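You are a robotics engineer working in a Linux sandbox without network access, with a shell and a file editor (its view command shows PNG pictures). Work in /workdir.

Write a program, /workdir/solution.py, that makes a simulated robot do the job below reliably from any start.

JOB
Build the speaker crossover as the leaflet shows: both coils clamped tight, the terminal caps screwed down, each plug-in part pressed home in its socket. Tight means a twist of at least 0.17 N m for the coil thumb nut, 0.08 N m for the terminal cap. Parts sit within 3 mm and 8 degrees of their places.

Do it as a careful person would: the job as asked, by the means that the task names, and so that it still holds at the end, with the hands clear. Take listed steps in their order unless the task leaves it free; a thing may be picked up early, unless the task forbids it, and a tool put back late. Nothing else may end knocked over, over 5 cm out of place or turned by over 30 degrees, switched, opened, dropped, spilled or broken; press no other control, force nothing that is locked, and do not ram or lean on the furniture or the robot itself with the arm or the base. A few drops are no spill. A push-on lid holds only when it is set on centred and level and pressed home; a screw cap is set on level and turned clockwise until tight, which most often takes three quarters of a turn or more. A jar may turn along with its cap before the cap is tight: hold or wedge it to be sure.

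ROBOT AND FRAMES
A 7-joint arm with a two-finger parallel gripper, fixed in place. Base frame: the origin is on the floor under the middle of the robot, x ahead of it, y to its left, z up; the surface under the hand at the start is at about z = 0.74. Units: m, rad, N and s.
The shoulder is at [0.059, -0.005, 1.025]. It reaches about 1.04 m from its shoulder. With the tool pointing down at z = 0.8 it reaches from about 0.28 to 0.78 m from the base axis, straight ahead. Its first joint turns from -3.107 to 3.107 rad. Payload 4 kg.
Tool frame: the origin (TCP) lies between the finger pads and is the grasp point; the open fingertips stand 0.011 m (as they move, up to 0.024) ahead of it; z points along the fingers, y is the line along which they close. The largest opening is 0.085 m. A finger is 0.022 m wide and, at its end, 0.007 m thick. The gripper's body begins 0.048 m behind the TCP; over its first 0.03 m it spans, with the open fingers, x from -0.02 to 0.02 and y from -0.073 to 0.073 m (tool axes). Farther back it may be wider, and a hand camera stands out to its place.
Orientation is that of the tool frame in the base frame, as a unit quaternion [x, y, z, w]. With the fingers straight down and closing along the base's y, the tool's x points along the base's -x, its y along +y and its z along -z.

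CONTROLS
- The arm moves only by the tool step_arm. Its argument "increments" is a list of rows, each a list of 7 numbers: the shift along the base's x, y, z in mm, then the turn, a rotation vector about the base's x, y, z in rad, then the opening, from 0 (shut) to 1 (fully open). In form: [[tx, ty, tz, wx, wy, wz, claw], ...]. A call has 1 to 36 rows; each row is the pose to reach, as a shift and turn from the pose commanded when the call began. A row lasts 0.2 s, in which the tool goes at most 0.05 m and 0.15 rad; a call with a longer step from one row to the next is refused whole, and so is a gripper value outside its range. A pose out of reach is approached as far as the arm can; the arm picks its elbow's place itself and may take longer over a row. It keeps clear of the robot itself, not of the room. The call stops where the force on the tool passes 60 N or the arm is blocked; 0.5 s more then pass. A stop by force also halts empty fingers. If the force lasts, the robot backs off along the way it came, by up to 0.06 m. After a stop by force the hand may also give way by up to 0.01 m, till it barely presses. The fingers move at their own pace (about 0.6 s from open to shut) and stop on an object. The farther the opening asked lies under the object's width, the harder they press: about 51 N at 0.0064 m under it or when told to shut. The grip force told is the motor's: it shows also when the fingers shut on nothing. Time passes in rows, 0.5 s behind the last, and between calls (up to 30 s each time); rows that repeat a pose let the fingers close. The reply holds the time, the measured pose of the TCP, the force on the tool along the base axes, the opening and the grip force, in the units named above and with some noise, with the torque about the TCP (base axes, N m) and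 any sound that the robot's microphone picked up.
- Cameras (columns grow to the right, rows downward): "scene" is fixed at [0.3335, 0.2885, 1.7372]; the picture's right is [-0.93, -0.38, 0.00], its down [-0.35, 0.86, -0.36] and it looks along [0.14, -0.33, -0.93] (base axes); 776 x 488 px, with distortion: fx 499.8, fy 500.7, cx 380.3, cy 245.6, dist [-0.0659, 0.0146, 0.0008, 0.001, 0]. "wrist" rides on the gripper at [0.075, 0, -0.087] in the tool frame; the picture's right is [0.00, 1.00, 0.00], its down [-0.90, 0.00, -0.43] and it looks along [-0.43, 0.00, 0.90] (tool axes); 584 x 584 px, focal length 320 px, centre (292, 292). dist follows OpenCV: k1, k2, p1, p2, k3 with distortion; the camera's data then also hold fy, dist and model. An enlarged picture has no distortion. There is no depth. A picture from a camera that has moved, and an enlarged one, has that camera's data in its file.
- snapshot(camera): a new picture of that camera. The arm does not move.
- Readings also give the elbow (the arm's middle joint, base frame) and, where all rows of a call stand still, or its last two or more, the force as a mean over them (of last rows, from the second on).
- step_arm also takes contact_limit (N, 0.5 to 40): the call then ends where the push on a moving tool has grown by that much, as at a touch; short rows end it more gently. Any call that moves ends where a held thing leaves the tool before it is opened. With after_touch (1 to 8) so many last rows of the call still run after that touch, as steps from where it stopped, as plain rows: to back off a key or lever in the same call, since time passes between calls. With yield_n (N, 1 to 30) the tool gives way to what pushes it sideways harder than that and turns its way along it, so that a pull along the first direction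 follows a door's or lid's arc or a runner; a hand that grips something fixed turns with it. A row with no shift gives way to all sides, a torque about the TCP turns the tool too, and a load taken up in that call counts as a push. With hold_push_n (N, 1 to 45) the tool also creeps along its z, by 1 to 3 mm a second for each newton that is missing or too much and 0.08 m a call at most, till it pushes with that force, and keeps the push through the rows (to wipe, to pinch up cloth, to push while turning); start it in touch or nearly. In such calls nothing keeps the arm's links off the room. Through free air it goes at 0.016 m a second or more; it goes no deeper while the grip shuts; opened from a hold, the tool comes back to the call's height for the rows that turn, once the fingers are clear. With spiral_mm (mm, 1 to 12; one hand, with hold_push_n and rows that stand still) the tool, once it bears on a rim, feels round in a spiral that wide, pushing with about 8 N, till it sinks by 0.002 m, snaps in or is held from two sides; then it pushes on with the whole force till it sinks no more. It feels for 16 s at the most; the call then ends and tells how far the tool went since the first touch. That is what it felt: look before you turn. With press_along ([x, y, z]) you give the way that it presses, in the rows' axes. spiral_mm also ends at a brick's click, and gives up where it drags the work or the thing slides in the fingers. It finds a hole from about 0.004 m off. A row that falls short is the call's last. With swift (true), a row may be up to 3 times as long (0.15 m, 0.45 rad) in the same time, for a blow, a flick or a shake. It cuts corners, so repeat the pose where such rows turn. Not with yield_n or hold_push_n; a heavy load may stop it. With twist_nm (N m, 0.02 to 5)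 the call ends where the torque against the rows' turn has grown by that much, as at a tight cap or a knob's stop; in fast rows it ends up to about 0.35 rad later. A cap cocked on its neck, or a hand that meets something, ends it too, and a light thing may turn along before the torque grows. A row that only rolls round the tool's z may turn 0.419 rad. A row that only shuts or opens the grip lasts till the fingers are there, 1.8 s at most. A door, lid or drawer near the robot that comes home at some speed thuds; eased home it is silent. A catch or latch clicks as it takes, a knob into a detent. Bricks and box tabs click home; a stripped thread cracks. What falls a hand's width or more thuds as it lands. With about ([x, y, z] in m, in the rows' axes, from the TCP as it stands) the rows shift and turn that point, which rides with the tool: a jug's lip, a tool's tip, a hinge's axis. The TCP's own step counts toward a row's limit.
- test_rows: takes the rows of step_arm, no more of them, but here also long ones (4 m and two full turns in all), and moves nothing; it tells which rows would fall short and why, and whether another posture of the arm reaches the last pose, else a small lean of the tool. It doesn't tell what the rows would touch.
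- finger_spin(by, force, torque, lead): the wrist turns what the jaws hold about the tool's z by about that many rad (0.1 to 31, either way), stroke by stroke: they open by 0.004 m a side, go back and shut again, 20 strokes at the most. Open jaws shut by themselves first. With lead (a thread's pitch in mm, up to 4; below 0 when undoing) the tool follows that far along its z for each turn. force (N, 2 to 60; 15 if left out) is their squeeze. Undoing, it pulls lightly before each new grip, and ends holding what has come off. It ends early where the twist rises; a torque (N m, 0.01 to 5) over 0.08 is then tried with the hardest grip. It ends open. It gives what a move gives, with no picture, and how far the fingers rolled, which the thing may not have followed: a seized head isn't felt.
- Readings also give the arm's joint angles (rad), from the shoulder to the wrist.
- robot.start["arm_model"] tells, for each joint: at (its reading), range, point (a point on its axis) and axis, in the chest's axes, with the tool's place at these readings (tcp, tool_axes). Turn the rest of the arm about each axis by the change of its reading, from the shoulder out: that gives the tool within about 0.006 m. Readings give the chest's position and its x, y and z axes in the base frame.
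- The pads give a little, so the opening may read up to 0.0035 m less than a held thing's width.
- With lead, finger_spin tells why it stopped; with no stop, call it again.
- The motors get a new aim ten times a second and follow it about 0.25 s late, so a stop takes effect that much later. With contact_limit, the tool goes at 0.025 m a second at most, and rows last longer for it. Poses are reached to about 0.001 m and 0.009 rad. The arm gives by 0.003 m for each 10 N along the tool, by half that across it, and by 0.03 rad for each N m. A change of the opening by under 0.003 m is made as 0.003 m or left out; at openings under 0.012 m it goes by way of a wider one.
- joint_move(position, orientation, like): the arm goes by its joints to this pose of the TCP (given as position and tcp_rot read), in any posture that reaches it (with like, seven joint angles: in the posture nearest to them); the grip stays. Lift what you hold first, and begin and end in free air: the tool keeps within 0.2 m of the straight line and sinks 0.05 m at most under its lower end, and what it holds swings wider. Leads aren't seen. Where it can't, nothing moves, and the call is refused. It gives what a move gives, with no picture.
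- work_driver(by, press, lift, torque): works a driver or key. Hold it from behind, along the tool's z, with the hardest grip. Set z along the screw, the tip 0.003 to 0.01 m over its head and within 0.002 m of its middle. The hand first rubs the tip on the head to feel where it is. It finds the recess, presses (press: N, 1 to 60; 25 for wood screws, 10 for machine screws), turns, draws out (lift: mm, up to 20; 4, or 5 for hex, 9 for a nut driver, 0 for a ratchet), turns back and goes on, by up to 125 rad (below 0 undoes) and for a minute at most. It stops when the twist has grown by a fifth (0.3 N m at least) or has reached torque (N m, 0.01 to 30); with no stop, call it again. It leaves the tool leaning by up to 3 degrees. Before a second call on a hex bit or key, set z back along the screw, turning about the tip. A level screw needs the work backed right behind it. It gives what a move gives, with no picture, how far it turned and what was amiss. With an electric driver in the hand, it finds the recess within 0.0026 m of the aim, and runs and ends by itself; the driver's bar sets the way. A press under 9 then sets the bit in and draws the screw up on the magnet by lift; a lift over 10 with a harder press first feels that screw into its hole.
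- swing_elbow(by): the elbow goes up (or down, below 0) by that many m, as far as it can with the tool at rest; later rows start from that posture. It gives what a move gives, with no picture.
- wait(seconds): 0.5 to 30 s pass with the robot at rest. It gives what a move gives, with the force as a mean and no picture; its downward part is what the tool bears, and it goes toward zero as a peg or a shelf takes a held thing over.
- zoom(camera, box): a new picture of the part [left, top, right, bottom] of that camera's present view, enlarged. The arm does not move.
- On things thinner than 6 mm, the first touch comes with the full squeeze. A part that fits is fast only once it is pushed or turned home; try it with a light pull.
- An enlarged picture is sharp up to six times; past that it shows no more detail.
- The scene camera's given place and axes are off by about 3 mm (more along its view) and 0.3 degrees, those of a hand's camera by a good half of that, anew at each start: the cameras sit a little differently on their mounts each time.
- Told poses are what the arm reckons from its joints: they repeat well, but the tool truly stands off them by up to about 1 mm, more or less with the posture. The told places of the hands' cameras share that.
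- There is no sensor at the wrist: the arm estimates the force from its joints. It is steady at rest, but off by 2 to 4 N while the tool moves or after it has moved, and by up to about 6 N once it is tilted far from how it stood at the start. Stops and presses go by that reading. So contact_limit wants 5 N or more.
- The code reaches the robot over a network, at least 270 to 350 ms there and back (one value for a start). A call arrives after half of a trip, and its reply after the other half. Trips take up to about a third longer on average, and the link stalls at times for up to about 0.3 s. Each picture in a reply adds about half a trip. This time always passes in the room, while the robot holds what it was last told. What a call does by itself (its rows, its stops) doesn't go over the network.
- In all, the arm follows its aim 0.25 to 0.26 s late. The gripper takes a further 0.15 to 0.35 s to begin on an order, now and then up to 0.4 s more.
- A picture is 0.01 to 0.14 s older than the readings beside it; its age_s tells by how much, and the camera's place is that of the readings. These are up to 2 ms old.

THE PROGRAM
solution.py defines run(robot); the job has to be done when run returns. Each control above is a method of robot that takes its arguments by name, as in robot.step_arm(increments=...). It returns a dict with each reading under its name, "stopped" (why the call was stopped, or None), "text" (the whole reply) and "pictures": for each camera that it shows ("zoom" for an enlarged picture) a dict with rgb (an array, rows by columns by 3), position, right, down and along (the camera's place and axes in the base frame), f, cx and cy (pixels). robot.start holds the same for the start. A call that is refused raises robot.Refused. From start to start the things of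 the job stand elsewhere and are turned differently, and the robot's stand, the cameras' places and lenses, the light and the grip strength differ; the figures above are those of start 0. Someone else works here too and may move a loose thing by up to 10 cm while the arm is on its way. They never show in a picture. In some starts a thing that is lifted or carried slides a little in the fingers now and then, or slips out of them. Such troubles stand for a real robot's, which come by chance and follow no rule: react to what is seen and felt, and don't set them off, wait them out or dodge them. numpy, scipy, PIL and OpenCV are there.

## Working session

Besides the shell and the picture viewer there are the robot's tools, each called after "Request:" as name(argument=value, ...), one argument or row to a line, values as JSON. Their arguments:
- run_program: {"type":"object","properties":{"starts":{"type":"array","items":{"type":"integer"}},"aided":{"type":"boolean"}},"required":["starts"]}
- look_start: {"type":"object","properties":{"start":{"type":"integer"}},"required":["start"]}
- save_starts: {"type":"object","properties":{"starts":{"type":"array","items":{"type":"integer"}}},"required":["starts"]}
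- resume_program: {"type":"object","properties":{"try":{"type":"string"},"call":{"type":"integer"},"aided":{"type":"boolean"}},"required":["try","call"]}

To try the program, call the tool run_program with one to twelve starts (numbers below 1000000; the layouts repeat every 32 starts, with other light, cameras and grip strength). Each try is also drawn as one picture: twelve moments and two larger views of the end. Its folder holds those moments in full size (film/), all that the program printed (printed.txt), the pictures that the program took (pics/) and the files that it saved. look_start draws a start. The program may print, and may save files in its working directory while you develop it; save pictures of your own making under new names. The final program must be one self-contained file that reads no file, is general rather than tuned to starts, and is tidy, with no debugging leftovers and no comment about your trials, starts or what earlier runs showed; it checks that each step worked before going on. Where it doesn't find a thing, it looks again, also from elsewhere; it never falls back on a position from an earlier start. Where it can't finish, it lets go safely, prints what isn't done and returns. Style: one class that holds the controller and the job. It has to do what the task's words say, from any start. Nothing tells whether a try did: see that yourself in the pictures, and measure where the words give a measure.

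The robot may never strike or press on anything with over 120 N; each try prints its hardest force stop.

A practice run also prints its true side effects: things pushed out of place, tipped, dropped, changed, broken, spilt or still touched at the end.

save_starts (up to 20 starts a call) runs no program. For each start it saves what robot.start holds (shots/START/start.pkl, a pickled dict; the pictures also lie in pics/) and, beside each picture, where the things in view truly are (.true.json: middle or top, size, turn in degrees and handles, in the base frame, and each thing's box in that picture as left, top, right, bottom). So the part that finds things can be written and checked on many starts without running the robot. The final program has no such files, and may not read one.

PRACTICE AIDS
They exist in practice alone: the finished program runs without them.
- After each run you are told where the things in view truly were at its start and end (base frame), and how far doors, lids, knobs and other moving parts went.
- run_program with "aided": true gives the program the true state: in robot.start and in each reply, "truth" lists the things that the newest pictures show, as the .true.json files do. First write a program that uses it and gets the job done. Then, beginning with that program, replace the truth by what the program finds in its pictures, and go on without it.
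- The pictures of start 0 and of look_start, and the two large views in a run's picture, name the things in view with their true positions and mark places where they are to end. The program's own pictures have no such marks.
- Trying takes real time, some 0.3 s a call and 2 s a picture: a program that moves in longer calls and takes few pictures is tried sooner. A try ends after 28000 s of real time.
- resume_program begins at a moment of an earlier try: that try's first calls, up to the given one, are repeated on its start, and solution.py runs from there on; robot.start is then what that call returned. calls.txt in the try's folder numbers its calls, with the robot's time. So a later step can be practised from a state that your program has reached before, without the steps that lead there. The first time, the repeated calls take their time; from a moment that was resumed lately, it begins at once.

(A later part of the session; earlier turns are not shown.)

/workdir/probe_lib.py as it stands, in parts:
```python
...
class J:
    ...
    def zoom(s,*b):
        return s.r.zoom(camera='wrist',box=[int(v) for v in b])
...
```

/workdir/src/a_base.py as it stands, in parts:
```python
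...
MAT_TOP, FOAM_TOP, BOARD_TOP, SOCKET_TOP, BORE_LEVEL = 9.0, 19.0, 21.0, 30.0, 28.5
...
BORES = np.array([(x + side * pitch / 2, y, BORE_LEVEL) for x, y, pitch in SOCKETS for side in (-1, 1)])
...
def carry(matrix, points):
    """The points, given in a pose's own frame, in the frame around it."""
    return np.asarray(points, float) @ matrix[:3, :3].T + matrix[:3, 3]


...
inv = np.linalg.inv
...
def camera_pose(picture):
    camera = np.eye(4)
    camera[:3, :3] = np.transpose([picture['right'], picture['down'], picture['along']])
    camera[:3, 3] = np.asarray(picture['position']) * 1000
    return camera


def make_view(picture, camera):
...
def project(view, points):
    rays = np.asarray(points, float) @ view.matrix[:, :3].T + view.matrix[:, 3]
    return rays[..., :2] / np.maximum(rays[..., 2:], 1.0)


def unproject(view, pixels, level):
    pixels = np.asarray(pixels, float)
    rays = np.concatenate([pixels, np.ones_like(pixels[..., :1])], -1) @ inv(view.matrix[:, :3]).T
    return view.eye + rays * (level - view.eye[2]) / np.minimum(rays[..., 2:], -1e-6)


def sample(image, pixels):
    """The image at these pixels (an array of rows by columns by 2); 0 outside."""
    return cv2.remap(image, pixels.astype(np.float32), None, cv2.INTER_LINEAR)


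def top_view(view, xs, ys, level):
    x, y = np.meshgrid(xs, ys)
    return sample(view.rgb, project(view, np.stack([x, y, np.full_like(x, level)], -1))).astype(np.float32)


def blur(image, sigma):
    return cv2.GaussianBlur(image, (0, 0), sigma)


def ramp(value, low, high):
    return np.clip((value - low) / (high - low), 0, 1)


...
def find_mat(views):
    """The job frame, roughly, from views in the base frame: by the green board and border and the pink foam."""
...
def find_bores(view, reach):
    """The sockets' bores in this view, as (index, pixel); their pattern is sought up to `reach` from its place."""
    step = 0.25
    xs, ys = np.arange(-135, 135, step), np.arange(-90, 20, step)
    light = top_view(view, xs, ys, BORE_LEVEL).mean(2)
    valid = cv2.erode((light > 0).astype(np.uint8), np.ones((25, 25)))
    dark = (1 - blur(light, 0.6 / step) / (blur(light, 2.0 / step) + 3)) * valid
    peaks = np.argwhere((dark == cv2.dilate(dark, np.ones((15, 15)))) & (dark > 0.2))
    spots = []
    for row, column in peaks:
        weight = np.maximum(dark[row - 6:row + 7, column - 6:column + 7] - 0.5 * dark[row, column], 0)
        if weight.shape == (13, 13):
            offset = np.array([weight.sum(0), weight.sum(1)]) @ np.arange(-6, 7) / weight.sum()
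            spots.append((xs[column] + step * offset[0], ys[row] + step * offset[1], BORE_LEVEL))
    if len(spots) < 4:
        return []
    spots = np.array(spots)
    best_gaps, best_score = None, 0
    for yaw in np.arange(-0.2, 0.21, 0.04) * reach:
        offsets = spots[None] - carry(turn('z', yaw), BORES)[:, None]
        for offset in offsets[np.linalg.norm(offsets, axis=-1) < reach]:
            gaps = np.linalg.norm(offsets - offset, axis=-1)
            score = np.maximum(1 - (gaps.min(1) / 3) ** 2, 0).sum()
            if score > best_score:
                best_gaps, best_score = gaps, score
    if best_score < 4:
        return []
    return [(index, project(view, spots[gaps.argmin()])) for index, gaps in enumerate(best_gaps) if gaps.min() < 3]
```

View /workdir/pics/a.png

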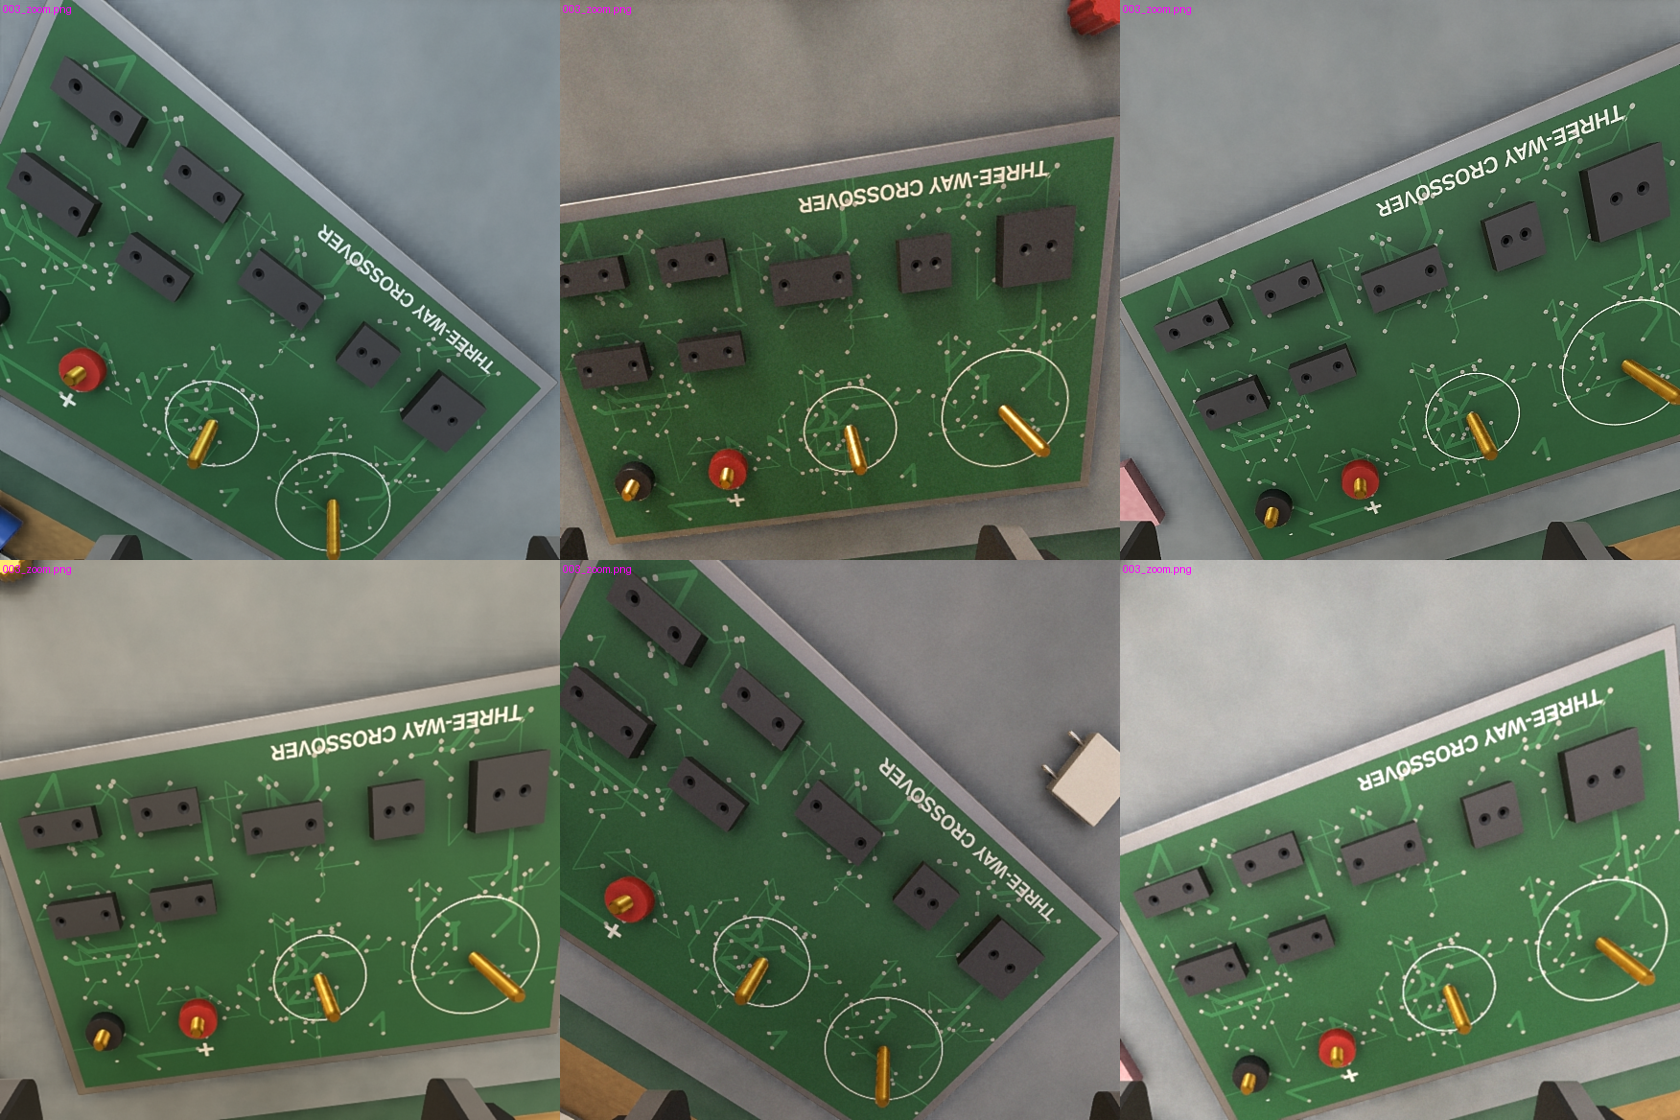

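```bash
cd /workdir && cat runs/015_start3/pics/003_zoom.json; cat > /tmp/t2.py <<'E'
import sys,time,json,glob;sys.path.insert(0,'/tmp');sys.path.insert(0,'src')
from o import truth,pickle
from a_base import *
np.set_printoptions(precision=1,suppress=True,linewidth=200)
def load(f):
    p=json.load(open(f[:-3]+'json'));p['rgb']=cv2.imread(f)[...,::-1];return p
ims=[]
for s in (3,8):
    d=pickle.load(open(f'shots/{s}/start.pkl','rb'))
    sc,F=find_mat([make_view(p,camera_pose(p)) for p in d['pictures'].values()])
    for f in sorted(glob.glob(f'runs/015_start{s}/pics/*zoom.png'))[:2]:
        p=load(f);v=make_view(p,inv(F)@camera_pose(p))
        xs, ys = np.arange(-135, 135, .25), np.arange(-90, 20, .25)
        im=np.clip(top_view(v,xs,ys,BORE_LEVEL)*2,0,255).astype('u1').copy()
        for i,q in find_bores(v,30):
            P=unproject(v,q,BORE_LEVEL);cv2.circle(im,(int((P[0]+135)*4),int((P[1]+90)*4)),12,(255,0,255))
        ims.append(im)
cv2.imwrite('pics/a.png',np.vstack(ims)[...,::-1])
E
python /tmp/t2.py
```

```text
{"position": [0.5285, 0.1242, 0.9988], "right": [0.2634, 0.9647, -0.003], "down": [0.8722, -0.2368, 0.4282], "along": [0.4123, -0.1154, -0.9037], "f": 572.6, "cx": 237.4, "cy": 465.8, "age_s": 0.036}
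```

View /workdir/pics/a.png

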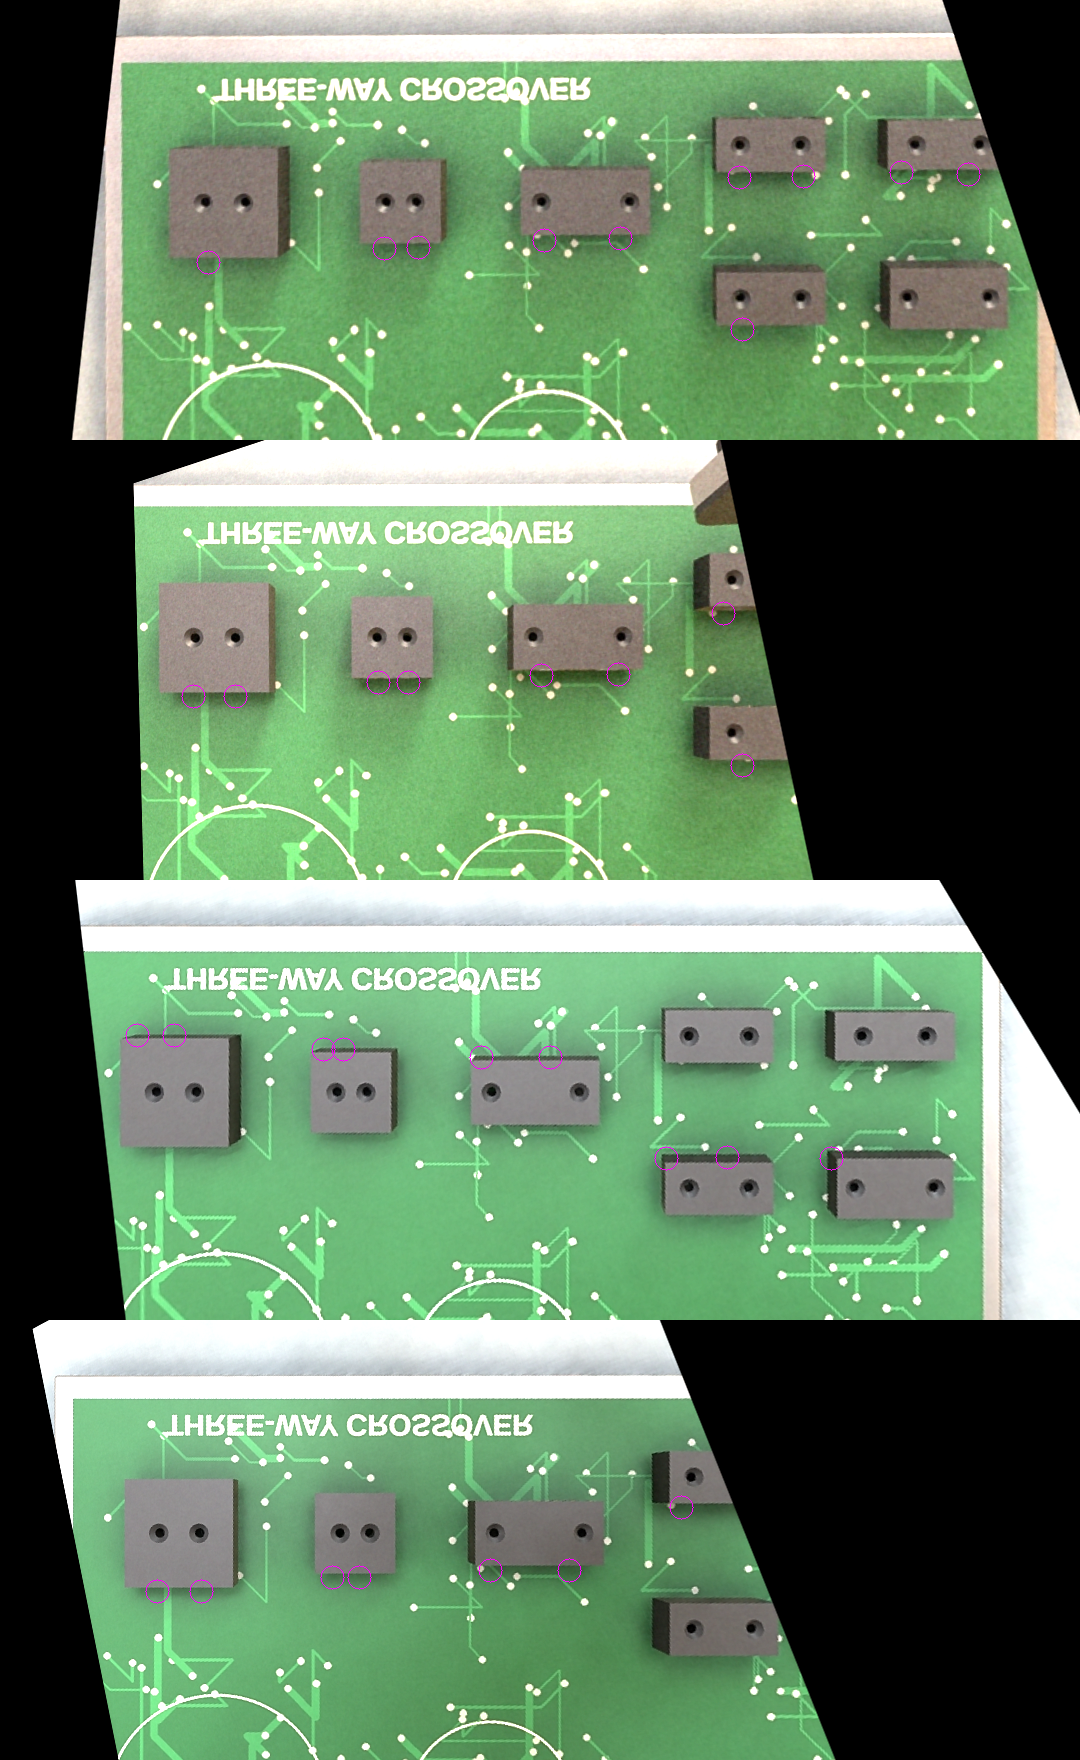

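```bash
cd /workdir && python - <<'E'
s=open('src/a_base.py').read()
a=s.index("    light = top_view(view, xs, ys, BORE_LEVEL).mean(2)");b=s.index("    if len(spots) < 4:")
s=s[:a]+'''    light = blur(top_view(view, xs, ys, BORE_LEVEL).mean(2), 1.0)
    ring = cv2.circle(np.zeros((29, 29), np.uint8), (14, 14), 14, 1)
    around = cv2.erode(blur(light, 1.5), ring)
    dark = (around - blur(light, 2.0)) / (around + 8)
    spots = []
    for row, column in np.argwhere((dark == cv2.dilate(dark, np.ones((15, 15)))) & (dark > 0.3)):
        weight = ramp(light[row - 7:row + 8, column - 7:column + 8], 0.55 * around[row, column], light[row, column])
        if weight.shape == (15, 15):
            offset = np.array([weight.sum(0), weight.sum(1)]) @ np.arange(-7, 8) / weight.sum()
            spots.append((xs[column] + step * offset[0], ys[row] + step * offset[1], BORE_LEVEL))
'''+s[b:]
s=s.replace("ramp(light[row - 7:row + 8, column - 7:column + 8], 0.55 * around[row, column], light[row, column])","np.maximum((around[row, column] + light[row, column]) / 2 - light[row - 7:row + 8, column - 7:column + 8], 0)")
open('src/a_base.py','w').write(s)
E
cat >> /tmp/t2.py <<'E'
for s in (0,3,8,9,11,13):
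    d=pickle.load(open(f'shots/{s}/start.pkl','rb'))
    sc,F=find_mat([make_view(p,camera_pose(p)) for p in d['pictures'].values()])
    o=[]
    for f in sorted(glob.glob(f'runs/015_start{s}/pics/*zoom.png'))[:4]:
        p=load(f);v=make_view(p,inv(F)@camera_pose(p));t=time.time()
        b=find_bores(v,30)
        E=np.array([unproject(v,q,BORE_LEVEL)-BORES[i] for i,q in b])[:,:2];A=np.c_[BORES[[i for i,q in b],:2],np.ones(len(b))]
        o.append((len(b),float(np.abs(E-A@np.linalg.lstsq(A,E,rcond=None)[0]).max().round(2))))
    print(s,o,round(time.time()-t,2))
E
python /tmp/t2.py; cat src/a_base.py src/c_plan.py src/d_arm.py dev_collect.py > solution.py; sed -i "s/^\( *\)print('cal', count/\1if count >= 3: print('cal', count/" solution.py
```

```text
0 [(14, 0.11), (6, 0.05), (10, 0.08), (10, 0.09)] 0.06
3 [(13, 0.12), (8, 0.08), (10, 0.1), (6, 0.06)] 0.04
8 [(14, 0.1), (9, 0.05), (12, 0.08), (6, 0.03)] 0.05
9 [(14, 0.11), (8, 0.07), (10, 0.05), (6, 0.05)] 0.04
11 [(14, 0.12), (6, 0.08), (10, 0.08), (10, 0.06)] 0.04
13 [(14, 0.08), (9, 0.06), (11, 0.09), (6, 0.05)] 0.04
```

Request:
run_program(
  starts=[3,8,15,18,4,7,21],
  aided=true,
)

```text
start 3: the program ran to its end; ended at 163 s after 144 calls; force stops 0; side effects: none; picture: runs/016_start3/film.png
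truly, at the start (base frame, m): large copper coil middle [0.682, 0.38, 0.762], turned -120.0 degrees; coil clamp disc middle [0.501, 0.451, 0.753], turned 90.0 degrees; small copper coil middle [0.769, 0.347, 0.755], turned -37.0 degrees; coil clamp disc middle [0.391, 0.367, 0.744], turned 120.0 degrees; coil thumb nut middle [0.587, 0.364, 0.755], turned -85.0 degrees; coil thumb nut middle [0.441, 0.459, 0.755], turned -173.0 degrees; terminal cap middle [0.501, 0.249, 0.758], turned 178.0 degrees; terminal cap middle [0.459, 0.273, 0.758], turned 70.0 degrees; bass capacitor middle [0.759, 0.017, 0.753], turned -131.0 degrees; midrange capacitor middle [0.663, -0.068, 0.758], turned -1.0 degrees; film capacitor middle [0.678, -0.129, 0.756], turned 169.0 degrees; cement resistor middle [0.449, -0.104, 0.767], turned 63.0 degrees; cement resistor middle [0.452, -0.18, 0.754], turned 168.0 degrees; speaker relay middle [0.383, 0.054, 0.755], turned 82.0 degrees; speaker fuse middle [0.439, 0.147, 0.754], turned 122.0 degrees; grey job board middle [0.551, 0.13, 0.749], turned -97.0 degrees
truly, at the end (base frame, m): large copper coil middle [0.682, 0.38, 0.762], turned -120.0 degrees; coil clamp disc middle [0.501, 0.451, 0.753], turned 90.0 degrees; small copper coil middle [0.769, 0.347, 0.755], turned -37.0 degrees; coil clamp disc middle [0.391, 0.367, 0.744], turned 120.0 degrees; coil thumb nut middle [0.587, 0.364, 0.755], turned -85.0 degrees; coil thumb nut middle [0.441, 0.459, 0.755], turned -173.0 degrees; terminal cap middle [0.501, 0.249, 0.758], turned 178.0 degrees; terminal cap middle [0.459, 0.273, 0.758], turned 70.0 degrees; bass capacitor middle [0.759, 0.017, 0.753], turned -131.0 degrees; midrange capacitor middle [0.663, -0.068, 0.758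], turned -1.0 degrees; film capacitor middle [0.678, -0.129, 0.756], turned 169.0 degrees; cement resistor middle [0.449, -0.104, 0.767], turned 63.0 degrees; cement resistor middle [0.452, -0.18, 0.754], turned 168.0 degrees; speaker relay middle [0.383, 0.054, 0.755], turned 82.0 degrees; speaker fuse middle [0.439, 0.147, 0.754], turned 122.0 degrees; crossover board middle [0.605, 0.123, 0.777], turned -97.0 degrees
cal 3 6 [ 7.31  0.6   0.37 -0.26  0.26 -0.13  0.22 -0.37  2.27  0.81] 0.05 0.22
15 parts 162.9 [-0.04  0.94 -0.13  1.09  0.11  1.12 -0.84]

start 8: the program ran to its end; ended at 158 s after 138 calls; force stops 0; side effects: none; picture: runs/016_start8/film.png
truly, at the start (base frame, m): large copper coil middle [0.677, 0.239, 0.762], turned -116.0 degrees; coil clamp disc middle [0.522, 0.333, 0.753], turned -117.0 degrees; small copper coil middle [0.741, 0.304, 0.756], turned 77.0 degrees; coil clamp disc middle [0.665, 0.375, 0.753], turned 166.0 degrees; coil thumb nut middle [0.403, 0.196, 0.755], turned -123.0 degrees; coil thumb nut middle [0.512, 0.276, 0.755], turned -136.0 degrees; terminal cap middle [0.423, 0.084, 0.758], turned -8.0 degrees; terminal cap middle [0.358, 0.161, 0.749], turned -99.0 degrees; bass capacitor middle [0.64, -0.261, 0.761], turned 32.0 degrees; midrange capacitor middle [0.664, -0.184, 0.758], turned 4.0 degrees; film capacitor middle [0.683, -0.251, 0.756], turned -69.0 degrees; cement resistor middle [0.438, -0.046, 0.754], turned 51.0 degrees; cement resistor middle [0.385, -0.036, 0.754], turned 55.0 degrees; speaker relay middle [0.394, 0.015, 0.755], turned 38.0 degrees; speaker fuse middle [0.469, -0.092, 0.754], turned 135.0 degrees; grey job board middle [0.542, 0.05, 0.749], turned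 -93.0 degrees
truly, at the end (base frame, m): large copper coil middle [0.677, 0.239, 0.762], turned -116.0 degrees; coil clamp disc middle [0.522, 0.333, 0.753], turned -117.0 degrees; small copper coil middle [0.741, 0.304, 0.756], turned 77.0 degrees; coil clamp disc middle [0.665, 0.375, 0.753], turned 166.0 degrees; coil thumb nut middle [0.403, 0.196, 0.755], turned -123.0 degrees; coil thumb nut middle [0.512, 0.276, 0.755], turned -136.0 degrees; terminal cap middle [0.423, 0.084, 0.758], turned -8.0 degrees; terminal cap middle [0.358, 0.161, 0.749], turned -99.0 degrees; bass capacitor middle [0.64, -0.261, 0.761], turned 32.0 degrees; midrange capacitor middle [0.664, -0.184, 0.758], turned 4.0 degrees; film capacitor middle [0.683, -0.251, 0.756], turned -69.0 degrees; cement resistor middle [0.438, -0.046, 0.754], turned 51.0 degrees; cement resistor middle [0.385, -0.036, 0.754], turned 55.0 degrees; speaker relay middle [0.394, 0.015, 0.755], turned 38.0 degrees; speaker fuse middle [0.469, -0.092, 0.754], turned 135.0 degrees; crossover board middle [0.597, 0.047, 0.777], turned -93.0 degrees
cal 3 6 [-2.63  2.31  0.06  0.3  -0.19  0.57 -0.86  0.26 -0.56 -1.11] 0.04 0.2
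15 parts 157.8 [ 0.58  1.02  0.41  0.92 -0.37  1.26 -0.61]

start 15: the program ran to its end; ended at 172 s after 138 calls; force stops 0; side effects: none; picture: runs/016_start15/film.png
truly, at the start (base frame, m): large copper coil middle [0.745, 0.181, 0.76], turned 48.0 degrees; coil clamp disc middle [0.634, 0.333, 0.753], turned 25.0 degrees; small copper coil middle [0.742, 0.098, 0.751], turned 77.0 degrees; coil clamp disc middle [0.438, 0.319, 0.753], turned -151.0 degrees; coil thumb nut middle [0.459, 0.191, 0.755], turned 10.0 degrees; coil thumb nut middle [0.414, 0.078, 0.755], turned 90.0 degrees; terminal cap middle [0.466, 0.15, 0.758], turned 158.0 degrees; terminal cap middle [0.399, -0.038, 0.758], turned 138.0 degrees; bass capacitor middle [0.721, -0.263, 0.753], turned 34.0 degrees; midrange capacitor middle [0.522, -0.241, 0.758], turned -30.0 degrees; film capacitor middle [0.609, -0.174, 0.756], turned -102.0 degrees; cement resistor middle [0.48, 0.061, 0.754], turned -74.0 degrees; cement resistor middle [0.426, -0.122, 0.754], turned 179.0 degrees; speaker relay middle [0.353, -0.05, 0.755], turned -53.0 degrees; speaker fuse middle [0.396, -0.082, 0.754], turned -101.0 degrees; grey job board middle [0.528, 0.003, 0.749], turned -102.0 degrees
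truly, at the end (base frame, m): large copper coil middle [0.745, 0.181, 0.76], turned 48.0 degrees; coil clamp disc middle [0.634, 0.333, 0.753], turned 25.0 degrees; small copper coil middle [0.742, 0.098, 0.751], turned 77.0 degrees; coil clamp disc middle [0.438, 0.319, 0.753], turned -151.0 degrees; coil thumb nut middle [0.459, 0.191, 0.755], turned 10.0 degrees; coil thumb nut middle [0.414, 0.078, 0.755], turned 90.0 degrees; terminal cap middle [0.466, 0.15, 0.758], turned 158.0 degrees; terminal cap middle [0.399, -0.038, 0.758], turned 138.0 degrees; bass capacitor middle [0.721, -0.263, 0.753], turned 34.0 degrees; midrange capacitor middle [0.522, -0.241, 0.758], turned -30.0 degrees; film capacitor middle [0.609, -0.174, 0.756], turned -102.0 degrees; cement resistor middle [0.426, -0.122, 0.754], turned 179.0 degrees; speaker relay middle [0.353, -0.05, 0.755], turned -53.0 degrees; speaker fuse middle [0.396, -0.082, 0.754], turned -101.0 degrees; crossover board middle [0.582, -0.008, 0.777], turned -102.0 degrees; grey job board middle [0.528, 0.003, 0.749], turned -102.0 degrees
cal 3 6 [ 2.26  1.92  0.11 -0.16 -0.85  0.77 -1.21 -0.62 -1.08 -0.65] 0.05 0.28
15 parts 171.5 [ 0.36  0.9   0.45  1.22 -0.4   1.1  -0.52]

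start 18: the program ran to its end; ended at 166 s after 138 calls; force stops 0; side effects: none; picture: runs/016_start18/film.png
truly, at the start (base frame, m): large copper coil middle [0.804, 0.243, 0.759], turned 93.0 degrees; coil clamp disc middle [0.457, 0.259, 0.753], turned -129.0 degrees; small copper coil middle [0.74, -0.022, 0.757], turned 0.0 degrees; coil clamp disc middle [0.54, 0.18, 0.753], turned -169.0 degrees; coil thumb nut middle [0.528, 0.275, 0.755], turned 75.0 degrees; coil thumb nut middle [0.595, 0.312, 0.755], turned -104.0 degrees; terminal cap middle [0.355, -0.021, 0.749], turned 74.0 degrees; terminal cap middle [0.379, -0.334, 0.749], turned 161.0 degrees; bass capacitor middle [0.532, -0.292, 0.761], turned -3.0 degrees; midrange capacitor middle [0.651, -0.161, 0.758], turned -10.0 degrees; film capacitor middle [0.659, -0.224, 0.756], turned 163.0 degrees; cement resistor middle [0.482, -0.019, 0.754], turned 170.0 degrees; cement resistor middle [0.453, -0.107, 0.754], turned -105.0 degrees; speaker relay middle [0.419, 0.005, 0.755], turned -99.0 degrees; speaker fuse middle [0.39, -0.169, 0.754], turned 175.0 degrees; grey job board middle [0.565, 0.013, 0.749], turned -103.0 degrees
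truly, at the end (base frame, m): large copper coil middle [0.804, 0.243, 0.759], turned 93.0 degrees; coil clamp disc middle [0.457, 0.259, 0.753], turned -129.0 degrees; small copper coil middle [0.74, -0.022, 0.757], turned 0.0 degrees; coil clamp disc middle [0.54, 0.18, 0.753], turned -169.0 degrees; coil thumb nut middle [0.528, 0.275, 0.755], turned 75.0 degrees; coil thumb nut middle [0.595, 0.312, 0.755], turned -104.0 degrees; terminal cap middle [0.355, -0.021, 0.749], turned 74.0 degrees; terminal cap middle [0.379, -0.334, 0.749], turned 161.0 degrees; bass capacitor middle [0.532, -0.292, 0.761], turned -3.0 degrees; midrange capacitor middle [0.651, -0.161, 0.758], turned -10.0 degrees; film capacitor middle [0.659, -0.224, 0.756], turned 163.0 degrees; cement resistor middle [0.482, -0.019, 0.754], turned 170.0 degrees; cement resistor middle [0.453, -0.107, 0.754], turned -105.0 degrees; speaker relay middle [0.419, 0.005, 0.755], turned -99.0 degrees; speaker fuse middle [0.39, -0.169, 0.754], turned 175.0 degrees; grey job board middle [0.565, 0.013, 0.749], turned -103.0 degrees
cal 3 6 [-0.49 -1.88  0.56 -0.16  0.09  0.13 -0.09 -0.08  0.59 -0.24] 0.04 0.14
15 parts 165.8 [-0.68  0.83 -0.59  1.48  0.51  1.   -0.57]

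start 4: the program ran to its end; ended at 167 s after 138 calls; force stops 0; side effects: none; picture: runs/016_start4/film.png
truly, at the start (base frame, m): large copper coil middle [0.526, 0.368, 0.762], turned -52.0 degrees; coil clamp disc middle [0.433, 0.409, 0.753], turned 104.0 degrees; small copper coil middle [0.614, 0.379, 0.76], turned -44.0 degrees; coil clamp disc middle [0.346, 0.324, 0.753], turned -96.0 degrees; coil thumb nut middle [0.374, 0.224, 0.755], turned -13.0 degrees; coil thumb nut middle [0.599, 0.522, 0.755], turned -84.0 degrees; terminal cap middle [0.511, -0.047, 0.758], turned 37.0 degrees; terminal cap middle [0.4, 0.442, 0.758], turned -173.0 degrees; bass capacitor middle [0.704, 0.167, 0.76], turned -25.0 degrees; midrange capacitor middle [0.723, 0.138, 0.749], turned 24.0 degrees; film capacitor middle [0.692, 0.021, 0.756], turned 128.0 degrees; cement resistor middle [0.404, -0.046, 0.754], turned 134.0 degrees; cement resistor middle [0.714, -0.114, 0.754], turned -65.0 degrees; speaker relay middle [0.52, -0.117, 0.755], turned 56.0 degrees; speaker fuse middle [0.409, 0.004, 0.754], turned -159.0 degrees; grey job board middle [0.523, 0.178, 0.749], turned -81.0 degrees
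truly, at the end (base frame, m): large copper coil middle [0.526, 0.368, 0.762], turned -52.0 degrees; coil clamp disc middle [0.433, 0.409, 0.753], turned 104.0 degrees; small copper coil middle [0.614, 0.379, 0.76], turned -44.0 degrees; coil clamp disc middle [0.346, 0.324, 0.753], turned -96.0 degrees; coil thumb nut middle [0.374, 0.224, 0.755], turned -13.0 degrees; coil thumb nut middle [0.599, 0.522, 0.755], turned -84.0 degrees; terminal cap middle [0.511, -0.047, 0.758], turned 37.0 degrees; terminal cap middle [0.4, 0.442, 0.758], turned -173.0 degrees; bass capacitor middle [0.704, 0.167, 0.76], turned -25.0 degrees; midrange capacitor middle [0.723, 0.138, 0.749], turned 24.0 degrees; film capacitor middle [0.692, 0.021, 0.756], turned 128.0 degrees; cement resistor middle [0.404, -0.046, 0.754], turned 134.0 degrees; cement resistor middle [0.714, -0.114, 0.754], turned -65.0 degrees; speaker relay middle [0.52, -0.117, 0.755], turned 56.0 degrees; speaker fuse middle [0.409, 0.004, 0.754], turned -159.0 degrees; polishing cloth middle [0.52, 0.724, 0.754], its own corners [[0.465, 0.832, 0.741], [0.52, 0.756, 0.741], [0.664, 0.648, 0.741], [0.455, 0.665, 0.741]], 35% lying open
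cal 3 6 [-2.12 -2.64  0.07 -1.09 -1.33  0.04  0.51  0.6   0.77  0.64] 0.03 0.18
15 parts 166.1 [ 0.97  1.03  0.48  0.93 -0.43  1.26 -0.59]

start 7: the program ran to its end; ended at 162 s after 138 calls; force stops 0; side effects: none; picture: runs/016_start7/film.png
truly, at the start (base frame, m): large copper coil middle [0.595, 0.414, 0.762], turned 134.0 degrees; coil clamp disc middle [0.469, 0.546, 0.752], turned 83.0 degrees; small copper coil middle [0.628, 0.291, 0.758], turned -66.0 degrees; coil clamp disc middle [0.403, 0.124, 0.753], turned -63.0 degrees; coil thumb nut middle [0.565, 0.527, 0.755], turned 177.0 degrees; coil thumb nut middle [0.37, 0.312, 0.755], turned -128.0 degrees; terminal cap middle [0.323, 0.308, 0.758], turned 87.0 degrees; terminal cap middle [0.542, -0.093, 0.758], turned -125.0 degrees; bass capacitor middle [0.663, 0.188, 0.752], turned 26.0 degrees; midrange capacitor middle [0.65, -0.014, 0.758], turned -14.0 degrees; film capacitor middle [0.628, 0.059, 0.756], turned 13.0 degrees; cement resistor middle [0.315, 0.235, 0.754], turned 24.0 degrees; cement resistor middle [0.399, 0.232, 0.754], turned -71.0 degrees; speaker relay middle [0.525, 0.02, 0.755], turned 149.0 degrees; speaker fuse middle [0.477, -0.121, 0.754], turned -163.0 degrees; crossover board middle [0.52, 0.197, 0.777], turned -80.0 degrees
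truly, at the end (base frame, m): large copper coil middle [0.595, 0.414, 0.762], turned 134.0 degrees; coil clamp disc middle [0.469, 0.546, 0.752], turned 83.0 degrees; small copper coil middle [0.628, 0.291, 0.758], turned -66.0 degrees; coil clamp disc middle [0.403, 0.124, 0.753], turned -63.0 degrees; coil thumb nut middle [0.565, 0.527, 0.755], turned 177.0 degrees; coil thumb nut middle [0.37, 0.312, 0.755], turned -128.0 degrees; terminal cap middle [0.323, 0.308, 0.758], turned 87.0 degrees; terminal cap middle [0.542, -0.093, 0.758], turned -125.0 degrees; bass capacitor middle [0.663, 0.188, 0.752], turned 26.0 degrees; midrange capacitor middle [0.65, -0.014, 0.758], turned -14.0 degrees; film capacitor middle [0.628, 0.059, 0.756], turned 13.0 degrees; cement resistor middle [0.399, 0.232, 0.754], turned -71.0 degrees; speaker relay middle [0.525, 0.02, 0.755], turned 149.0 degrees; speaker fuse middle [0.477, -0.121, 0.754], turned -163.0 degrees; polishing cloth middle [0.454, 0.732, 0.754], its own corners [[0.398, 0.84, 0.741], [0.454, 0.765, 0.741], [0.6, 0.659, 0.741], [0.391, 0.673, 0.741]], 35% lying open; crossover board middle [0.52, 0.197, 0.777], turned -80.0 degrees
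cal 3 6 [ 4.    3.67  0.42 -0.13  0.06 -1.56 -1.78 -0.27  0.7   0.3 ] 0.03 0.21
15 parts 161.8 [ 1.08  0.84  0.23  1.31 -0.2   1.02 -0.68]

start 21: the program ran to its end; ended at 170 s after 138 calls; force stops 0; side effects: none; picture: runs/016_start21/film.png
truly, at the start (base frame, m): large copper coil middle [0.544, 0.432, 0.762], turned -156.0 degrees; coil clamp disc middle [0.305, 0.432, 0.753], turned -101.0 degrees; small copper coil middle [0.619, 0.364, 0.76], turned -19.0 degrees; coil clamp disc middle [0.363, 0.348, 0.753], turned 175.0 degrees; coil thumb nut middle [0.389, 0.276, 0.755], turned -14.0 degrees; coil thumb nut middle [0.445, 0.341, 0.755], turned -169.0 degrees; terminal cap middle [0.308, 0.264, 0.749], turned 2.0 degrees; terminal cap middle [0.387, -0.003, 0.758], turned -114.0 degrees; bass capacitor middle [0.709, 0.318, 0.753], turned 72.0 degrees; midrange capacitor middle [0.748, 0.088, 0.749], turned 10.0 degrees; film capacitor middle [0.57, 0.007, 0.758], turned -119.0 degrees; cement resistor middle [0.662, -0.141, 0.754], turned -171.0 degrees; cement resistor middle [0.407, -0.04, 0.754], turned -157.0 degrees; speaker relay middle [0.361, -0.07, 0.753], turned -157.0 degrees; speaker fuse middle [0.463, 0.047, 0.754], turned 32.0 degrees; grey job board middle [0.508, 0.16, 0.749], turned -82.0 degrees
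truly, at the end (base frame, m): large copper coil middle [0.544, 0.432, 0.762], turned -156.0 degrees; coil clamp disc middle [0.305, 0.432, 0.753], turned -101.0 degrees; small copper coil middle [0.619, 0.364, 0.76], turned -19.0 degrees; coil clamp disc middle [0.363, 0.348, 0.753], turned 175.0 degrees; coil thumb nut middle [0.389, 0.276, 0.755], turned -14.0 degrees; coil thumb nut middle [0.445, 0.341, 0.755], turned -169.0 degrees; terminal cap middle [0.308, 0.264, 0.749], turned 2.0 degrees; terminal cap middle [0.387, -0.003, 0.758], turned -114.0 degrees; bass capacitor middle [0.709, 0.318, 0.753], turned 72.0 degrees; midrange capacitor middle [0.748, 0.088, 0.749], turned 10.0 degrees; film capacitor middle [0.57, 0.007, 0.758], turned -119.0 degrees; cement resistor middle [0.662, -0.141, 0.754], turned -171.0 degrees; cement resistor middle [0.407, -0.04, 0.754], turned -157.0 degrees; speaker relay middle [0.361, -0.07, 0.753], turned -157.0 degrees; speaker fuse middle [0.463, 0.047, 0.754], turned 32.0 degrees; crossover board middle [0.563, 0.167, 0.777], turned -82.0 degrees
cal 3 6 [ 3.8   2.67  0.35 -0.06  0.75  0.19  0.03 -0.35  0.1   0.04] 0.04 0.2
15 parts 169.1 [ 0.36  0.99  0.56  1.08 -0.5   1.2  -0.48]
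```

```bash
cd /workdir
ls runs/01[56]*/data.pkl
```

```text
runs/015_start0/data.pkl
runs/015_start11/data.pkl
runs/015_start13/data.pkl
runs/015_start9/data.pkl
runs/016_start15/data.pkl
runs/016_start18/data.pkl
runs/016_start21/data.pkl
runs/016_start3/data.pkl
runs/016_start4/data.pkl
runs/016_start7/data.pkl
runs/016_start8/data.pkl
```

```bash
cd /workdir && cat > devdata.py <<'E'
import sys,glob,pickle,time,re
import numpy as np,cv2
def lib(*files):
    g={}
    exec(compile(''.join(open(f'/workdir/src/{f}.py').read() for f in files),'lib','exec'),g)
    return g
globals().update({k:v for k,v in lib(*[f for f in ('a_base','b_vision','c_plan') if glob.glob(f'/workdir/src/{f}.py')]).items() if not k.startswith('__')})
np.set_printoptions(precision=1,suppress=True,linewidth=200)
FILES={int(re.search(r'start(\d+)',f).group(1)):f for f in sorted(glob.glob('/workdir/runs/01[56]*/data.pkl'))}
def load(s):
    d=pickle.load(open(FILES[s],'rb'))
    def V(p):
        p=dict(p);p['rgb']=cv2.imdecode(p['rgb'],1);return make_view(p,inv(d['frame'])@camera_pose(p)@d['err'])
    d['survey']=[V(p) for p in d['survey']]
    d['close']=[(dict(t,P=carry(inv(d['frame']),np.array(t['centre'])*1000)),[V(p) for p in ps]) for t,ps in d['close']]
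    return d
def save(ims,cols,f='/workdir/pics/a.png'):
    ims=list(ims);ims+=[0*ims[0]]*(-len(ims)%cols)
    cv2.imwrite(f,np.clip(np.vstack([np.hstack(ims[i:i+cols]) for i in range(0,len(ims),cols)]),0,255).astype('u1')[...,::-1])
def mosaic(views,xs,ys,z):
    x,y=np.meshgrid(xs,ys);best=np.full(x.shape,1e9);out=np.zeros((*x.shape,3),'f4')
    for v in views:
        im=top_view(v,xs,ys,z);d=np.hypot(x-v.eye[0],y-v.eye[1])+1e9*(cv2.erode(im.sum(2),np.ones((3,3)))==0)
        m=d<best;out[m]=im[m];best[m]=d[m]
    return out
E
cat > /tmp/t3.py <<'E'
import sys;sys.path.insert(0,'/workdir')
from devdata import *
ims=[]
for s in sorted(FILES):
    d=load(s)
    def edge(z,p,dirn):
        t=np.arange(-8,8,.1);out=[]
        for v in d['survey']:
            P=np.array([*p,z])+t[:,None,None]*np.array([*dirn,0])+np.arange(-8,8)[None,:,None]*np.array([dirn[1],dirn[0],0])
            q=project(v,P)
            if q.min()<0 or q.max()>583 or (v.eye[:2]-p)@dirn>-8: continue
            g=sample(v.rgb,q).astype(float).mean(1);g=np.linalg.norm(g[8:]-g[:-8],axis=1);out.append(t[g.argmax()+4])
        return (np.array(p)@np.abs(dirn)+np.median(out)*sum(dirn)) if out else np.nan
    print(s,'foam',np.array([edge(19,(162,y),(-1,0)) for y in (15,-65,-145)]+[edge(19,(333,y),(1,0)) for y in (15,-65,-145)]+[edge(19,(x,y+k*18),(0,k)) for y in (15,-65,-145) for k in (-1,1) for x in (290,)]),'mat',np.array([edge(9,(-350,-100),(-1,0)),edge(9,(350,-30),(1,0)),edge(9,(-100,-225),(0,-1)),edge(9,(-250,115),(0,1))]),'plate',np.array([edge(21,(-125,0),(-1,0)),edge(21,(125,0),(1,0)),edge(21,(0,-82),(0,-1)),edge(21,(-40,82),(0,1))]))
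    if s in (3,4,15,21): ims.append(mosaic(d['survey'],np.arange(-440,440,1.),np.arange(300,-290,-1.),9))
save(ims,2)
E
python /tmp/t3.py
```

```text
0 foam [   nan    nan    nan  330.4  330.2  330.2   -2.9   33.2  -82.9    nan -162.8 -126.8] mat [-349.9  350.2 -224.8  115.1] plate [-118.   118.1  -74.5   75.3]
3 foam [ 160.3  160.2  160.   330.5  330.   330.    -4.2   32.   -84.1  -48.6 -164.2 -128.2] mat [-349.8  349.8 -225.1  115.5] plate [-123.3  118.5  -78.2    nan]
4 foam [ 159.5  159.8  159.9  329.8  329.8  329.9   -2.6   33.9  -82.6  -46.7    nan -126.3] mat [-349.8  349.6 -225.     nan] plate [-124.2  117.8  -78.     nan]
7 foam [ 159.9  159.9  159.8  330.   329.8  329.9   -3.2   32.5  -83.6  -47.4 -163.5 -127.3] mat [-349.9  349.8 -224.4    nan] plate [-120.8  118.   -77.8    nan]
8 foam [ 159.9  160.2  160.5  329.8  330.3  330.6   -2.3   33.6  -82.5  -46.  -162.3 -126.1] mat [-351.4  350.2 -225.2    nan] plate [-122.   120.3  -74.6    nan]
9 foam [ 159.   159.2  159.6  329.2  329.8  329.7   -0.7   35.1  -81.   -44.6 -160.8 -124.8] mat [-350.7  349.6 -224.6  114.5] plate [-125.4  122.7  -77.     nan]
11 foam [   nan    nan    nan  329.9  329.6  329.5   -3.    32.9  -82.9    nan -162.8 -127.2] mat [-349.8  349.5 -224.8  115.3] plate [-118.   123.9  -74.6   75.1]
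13 foam [ 160.4  160.4  160.3  330.2  330.2  330.2   -2.7   33.1  -82.8  -47.1    nan -126.9] mat [-349.3  350.1 -225.     nan] plate [-123.6  121.2  -74.8    nan]
15 foam [ 159.2  159.3  159.3  329.3  329.5  329.6   -2.3   33.8  -82.3  -46.  -162.1 -126. ] mat [-350.3  349.3 -225.6    nan] plate [-124.7  123.   -74.8    nan]
18 foam [ 160.   160.1  160.1  330.1  330.1  330.3   -2.3   33.8  -82.3  -46.4 -162.2 -126.4] mat [-350.   350.  -225.1  114.7] plate [-124.3  117.8  -77.9    nan]
21 foam [ 159.8  159.9  159.9  329.8  330.1  330.1   -2.3   33.9  -82.2  -45.9    nan -126. ] mat [-350.1  349.9 -225.2    nan] plate [-118.4  120.6  -74.8    nan]
```

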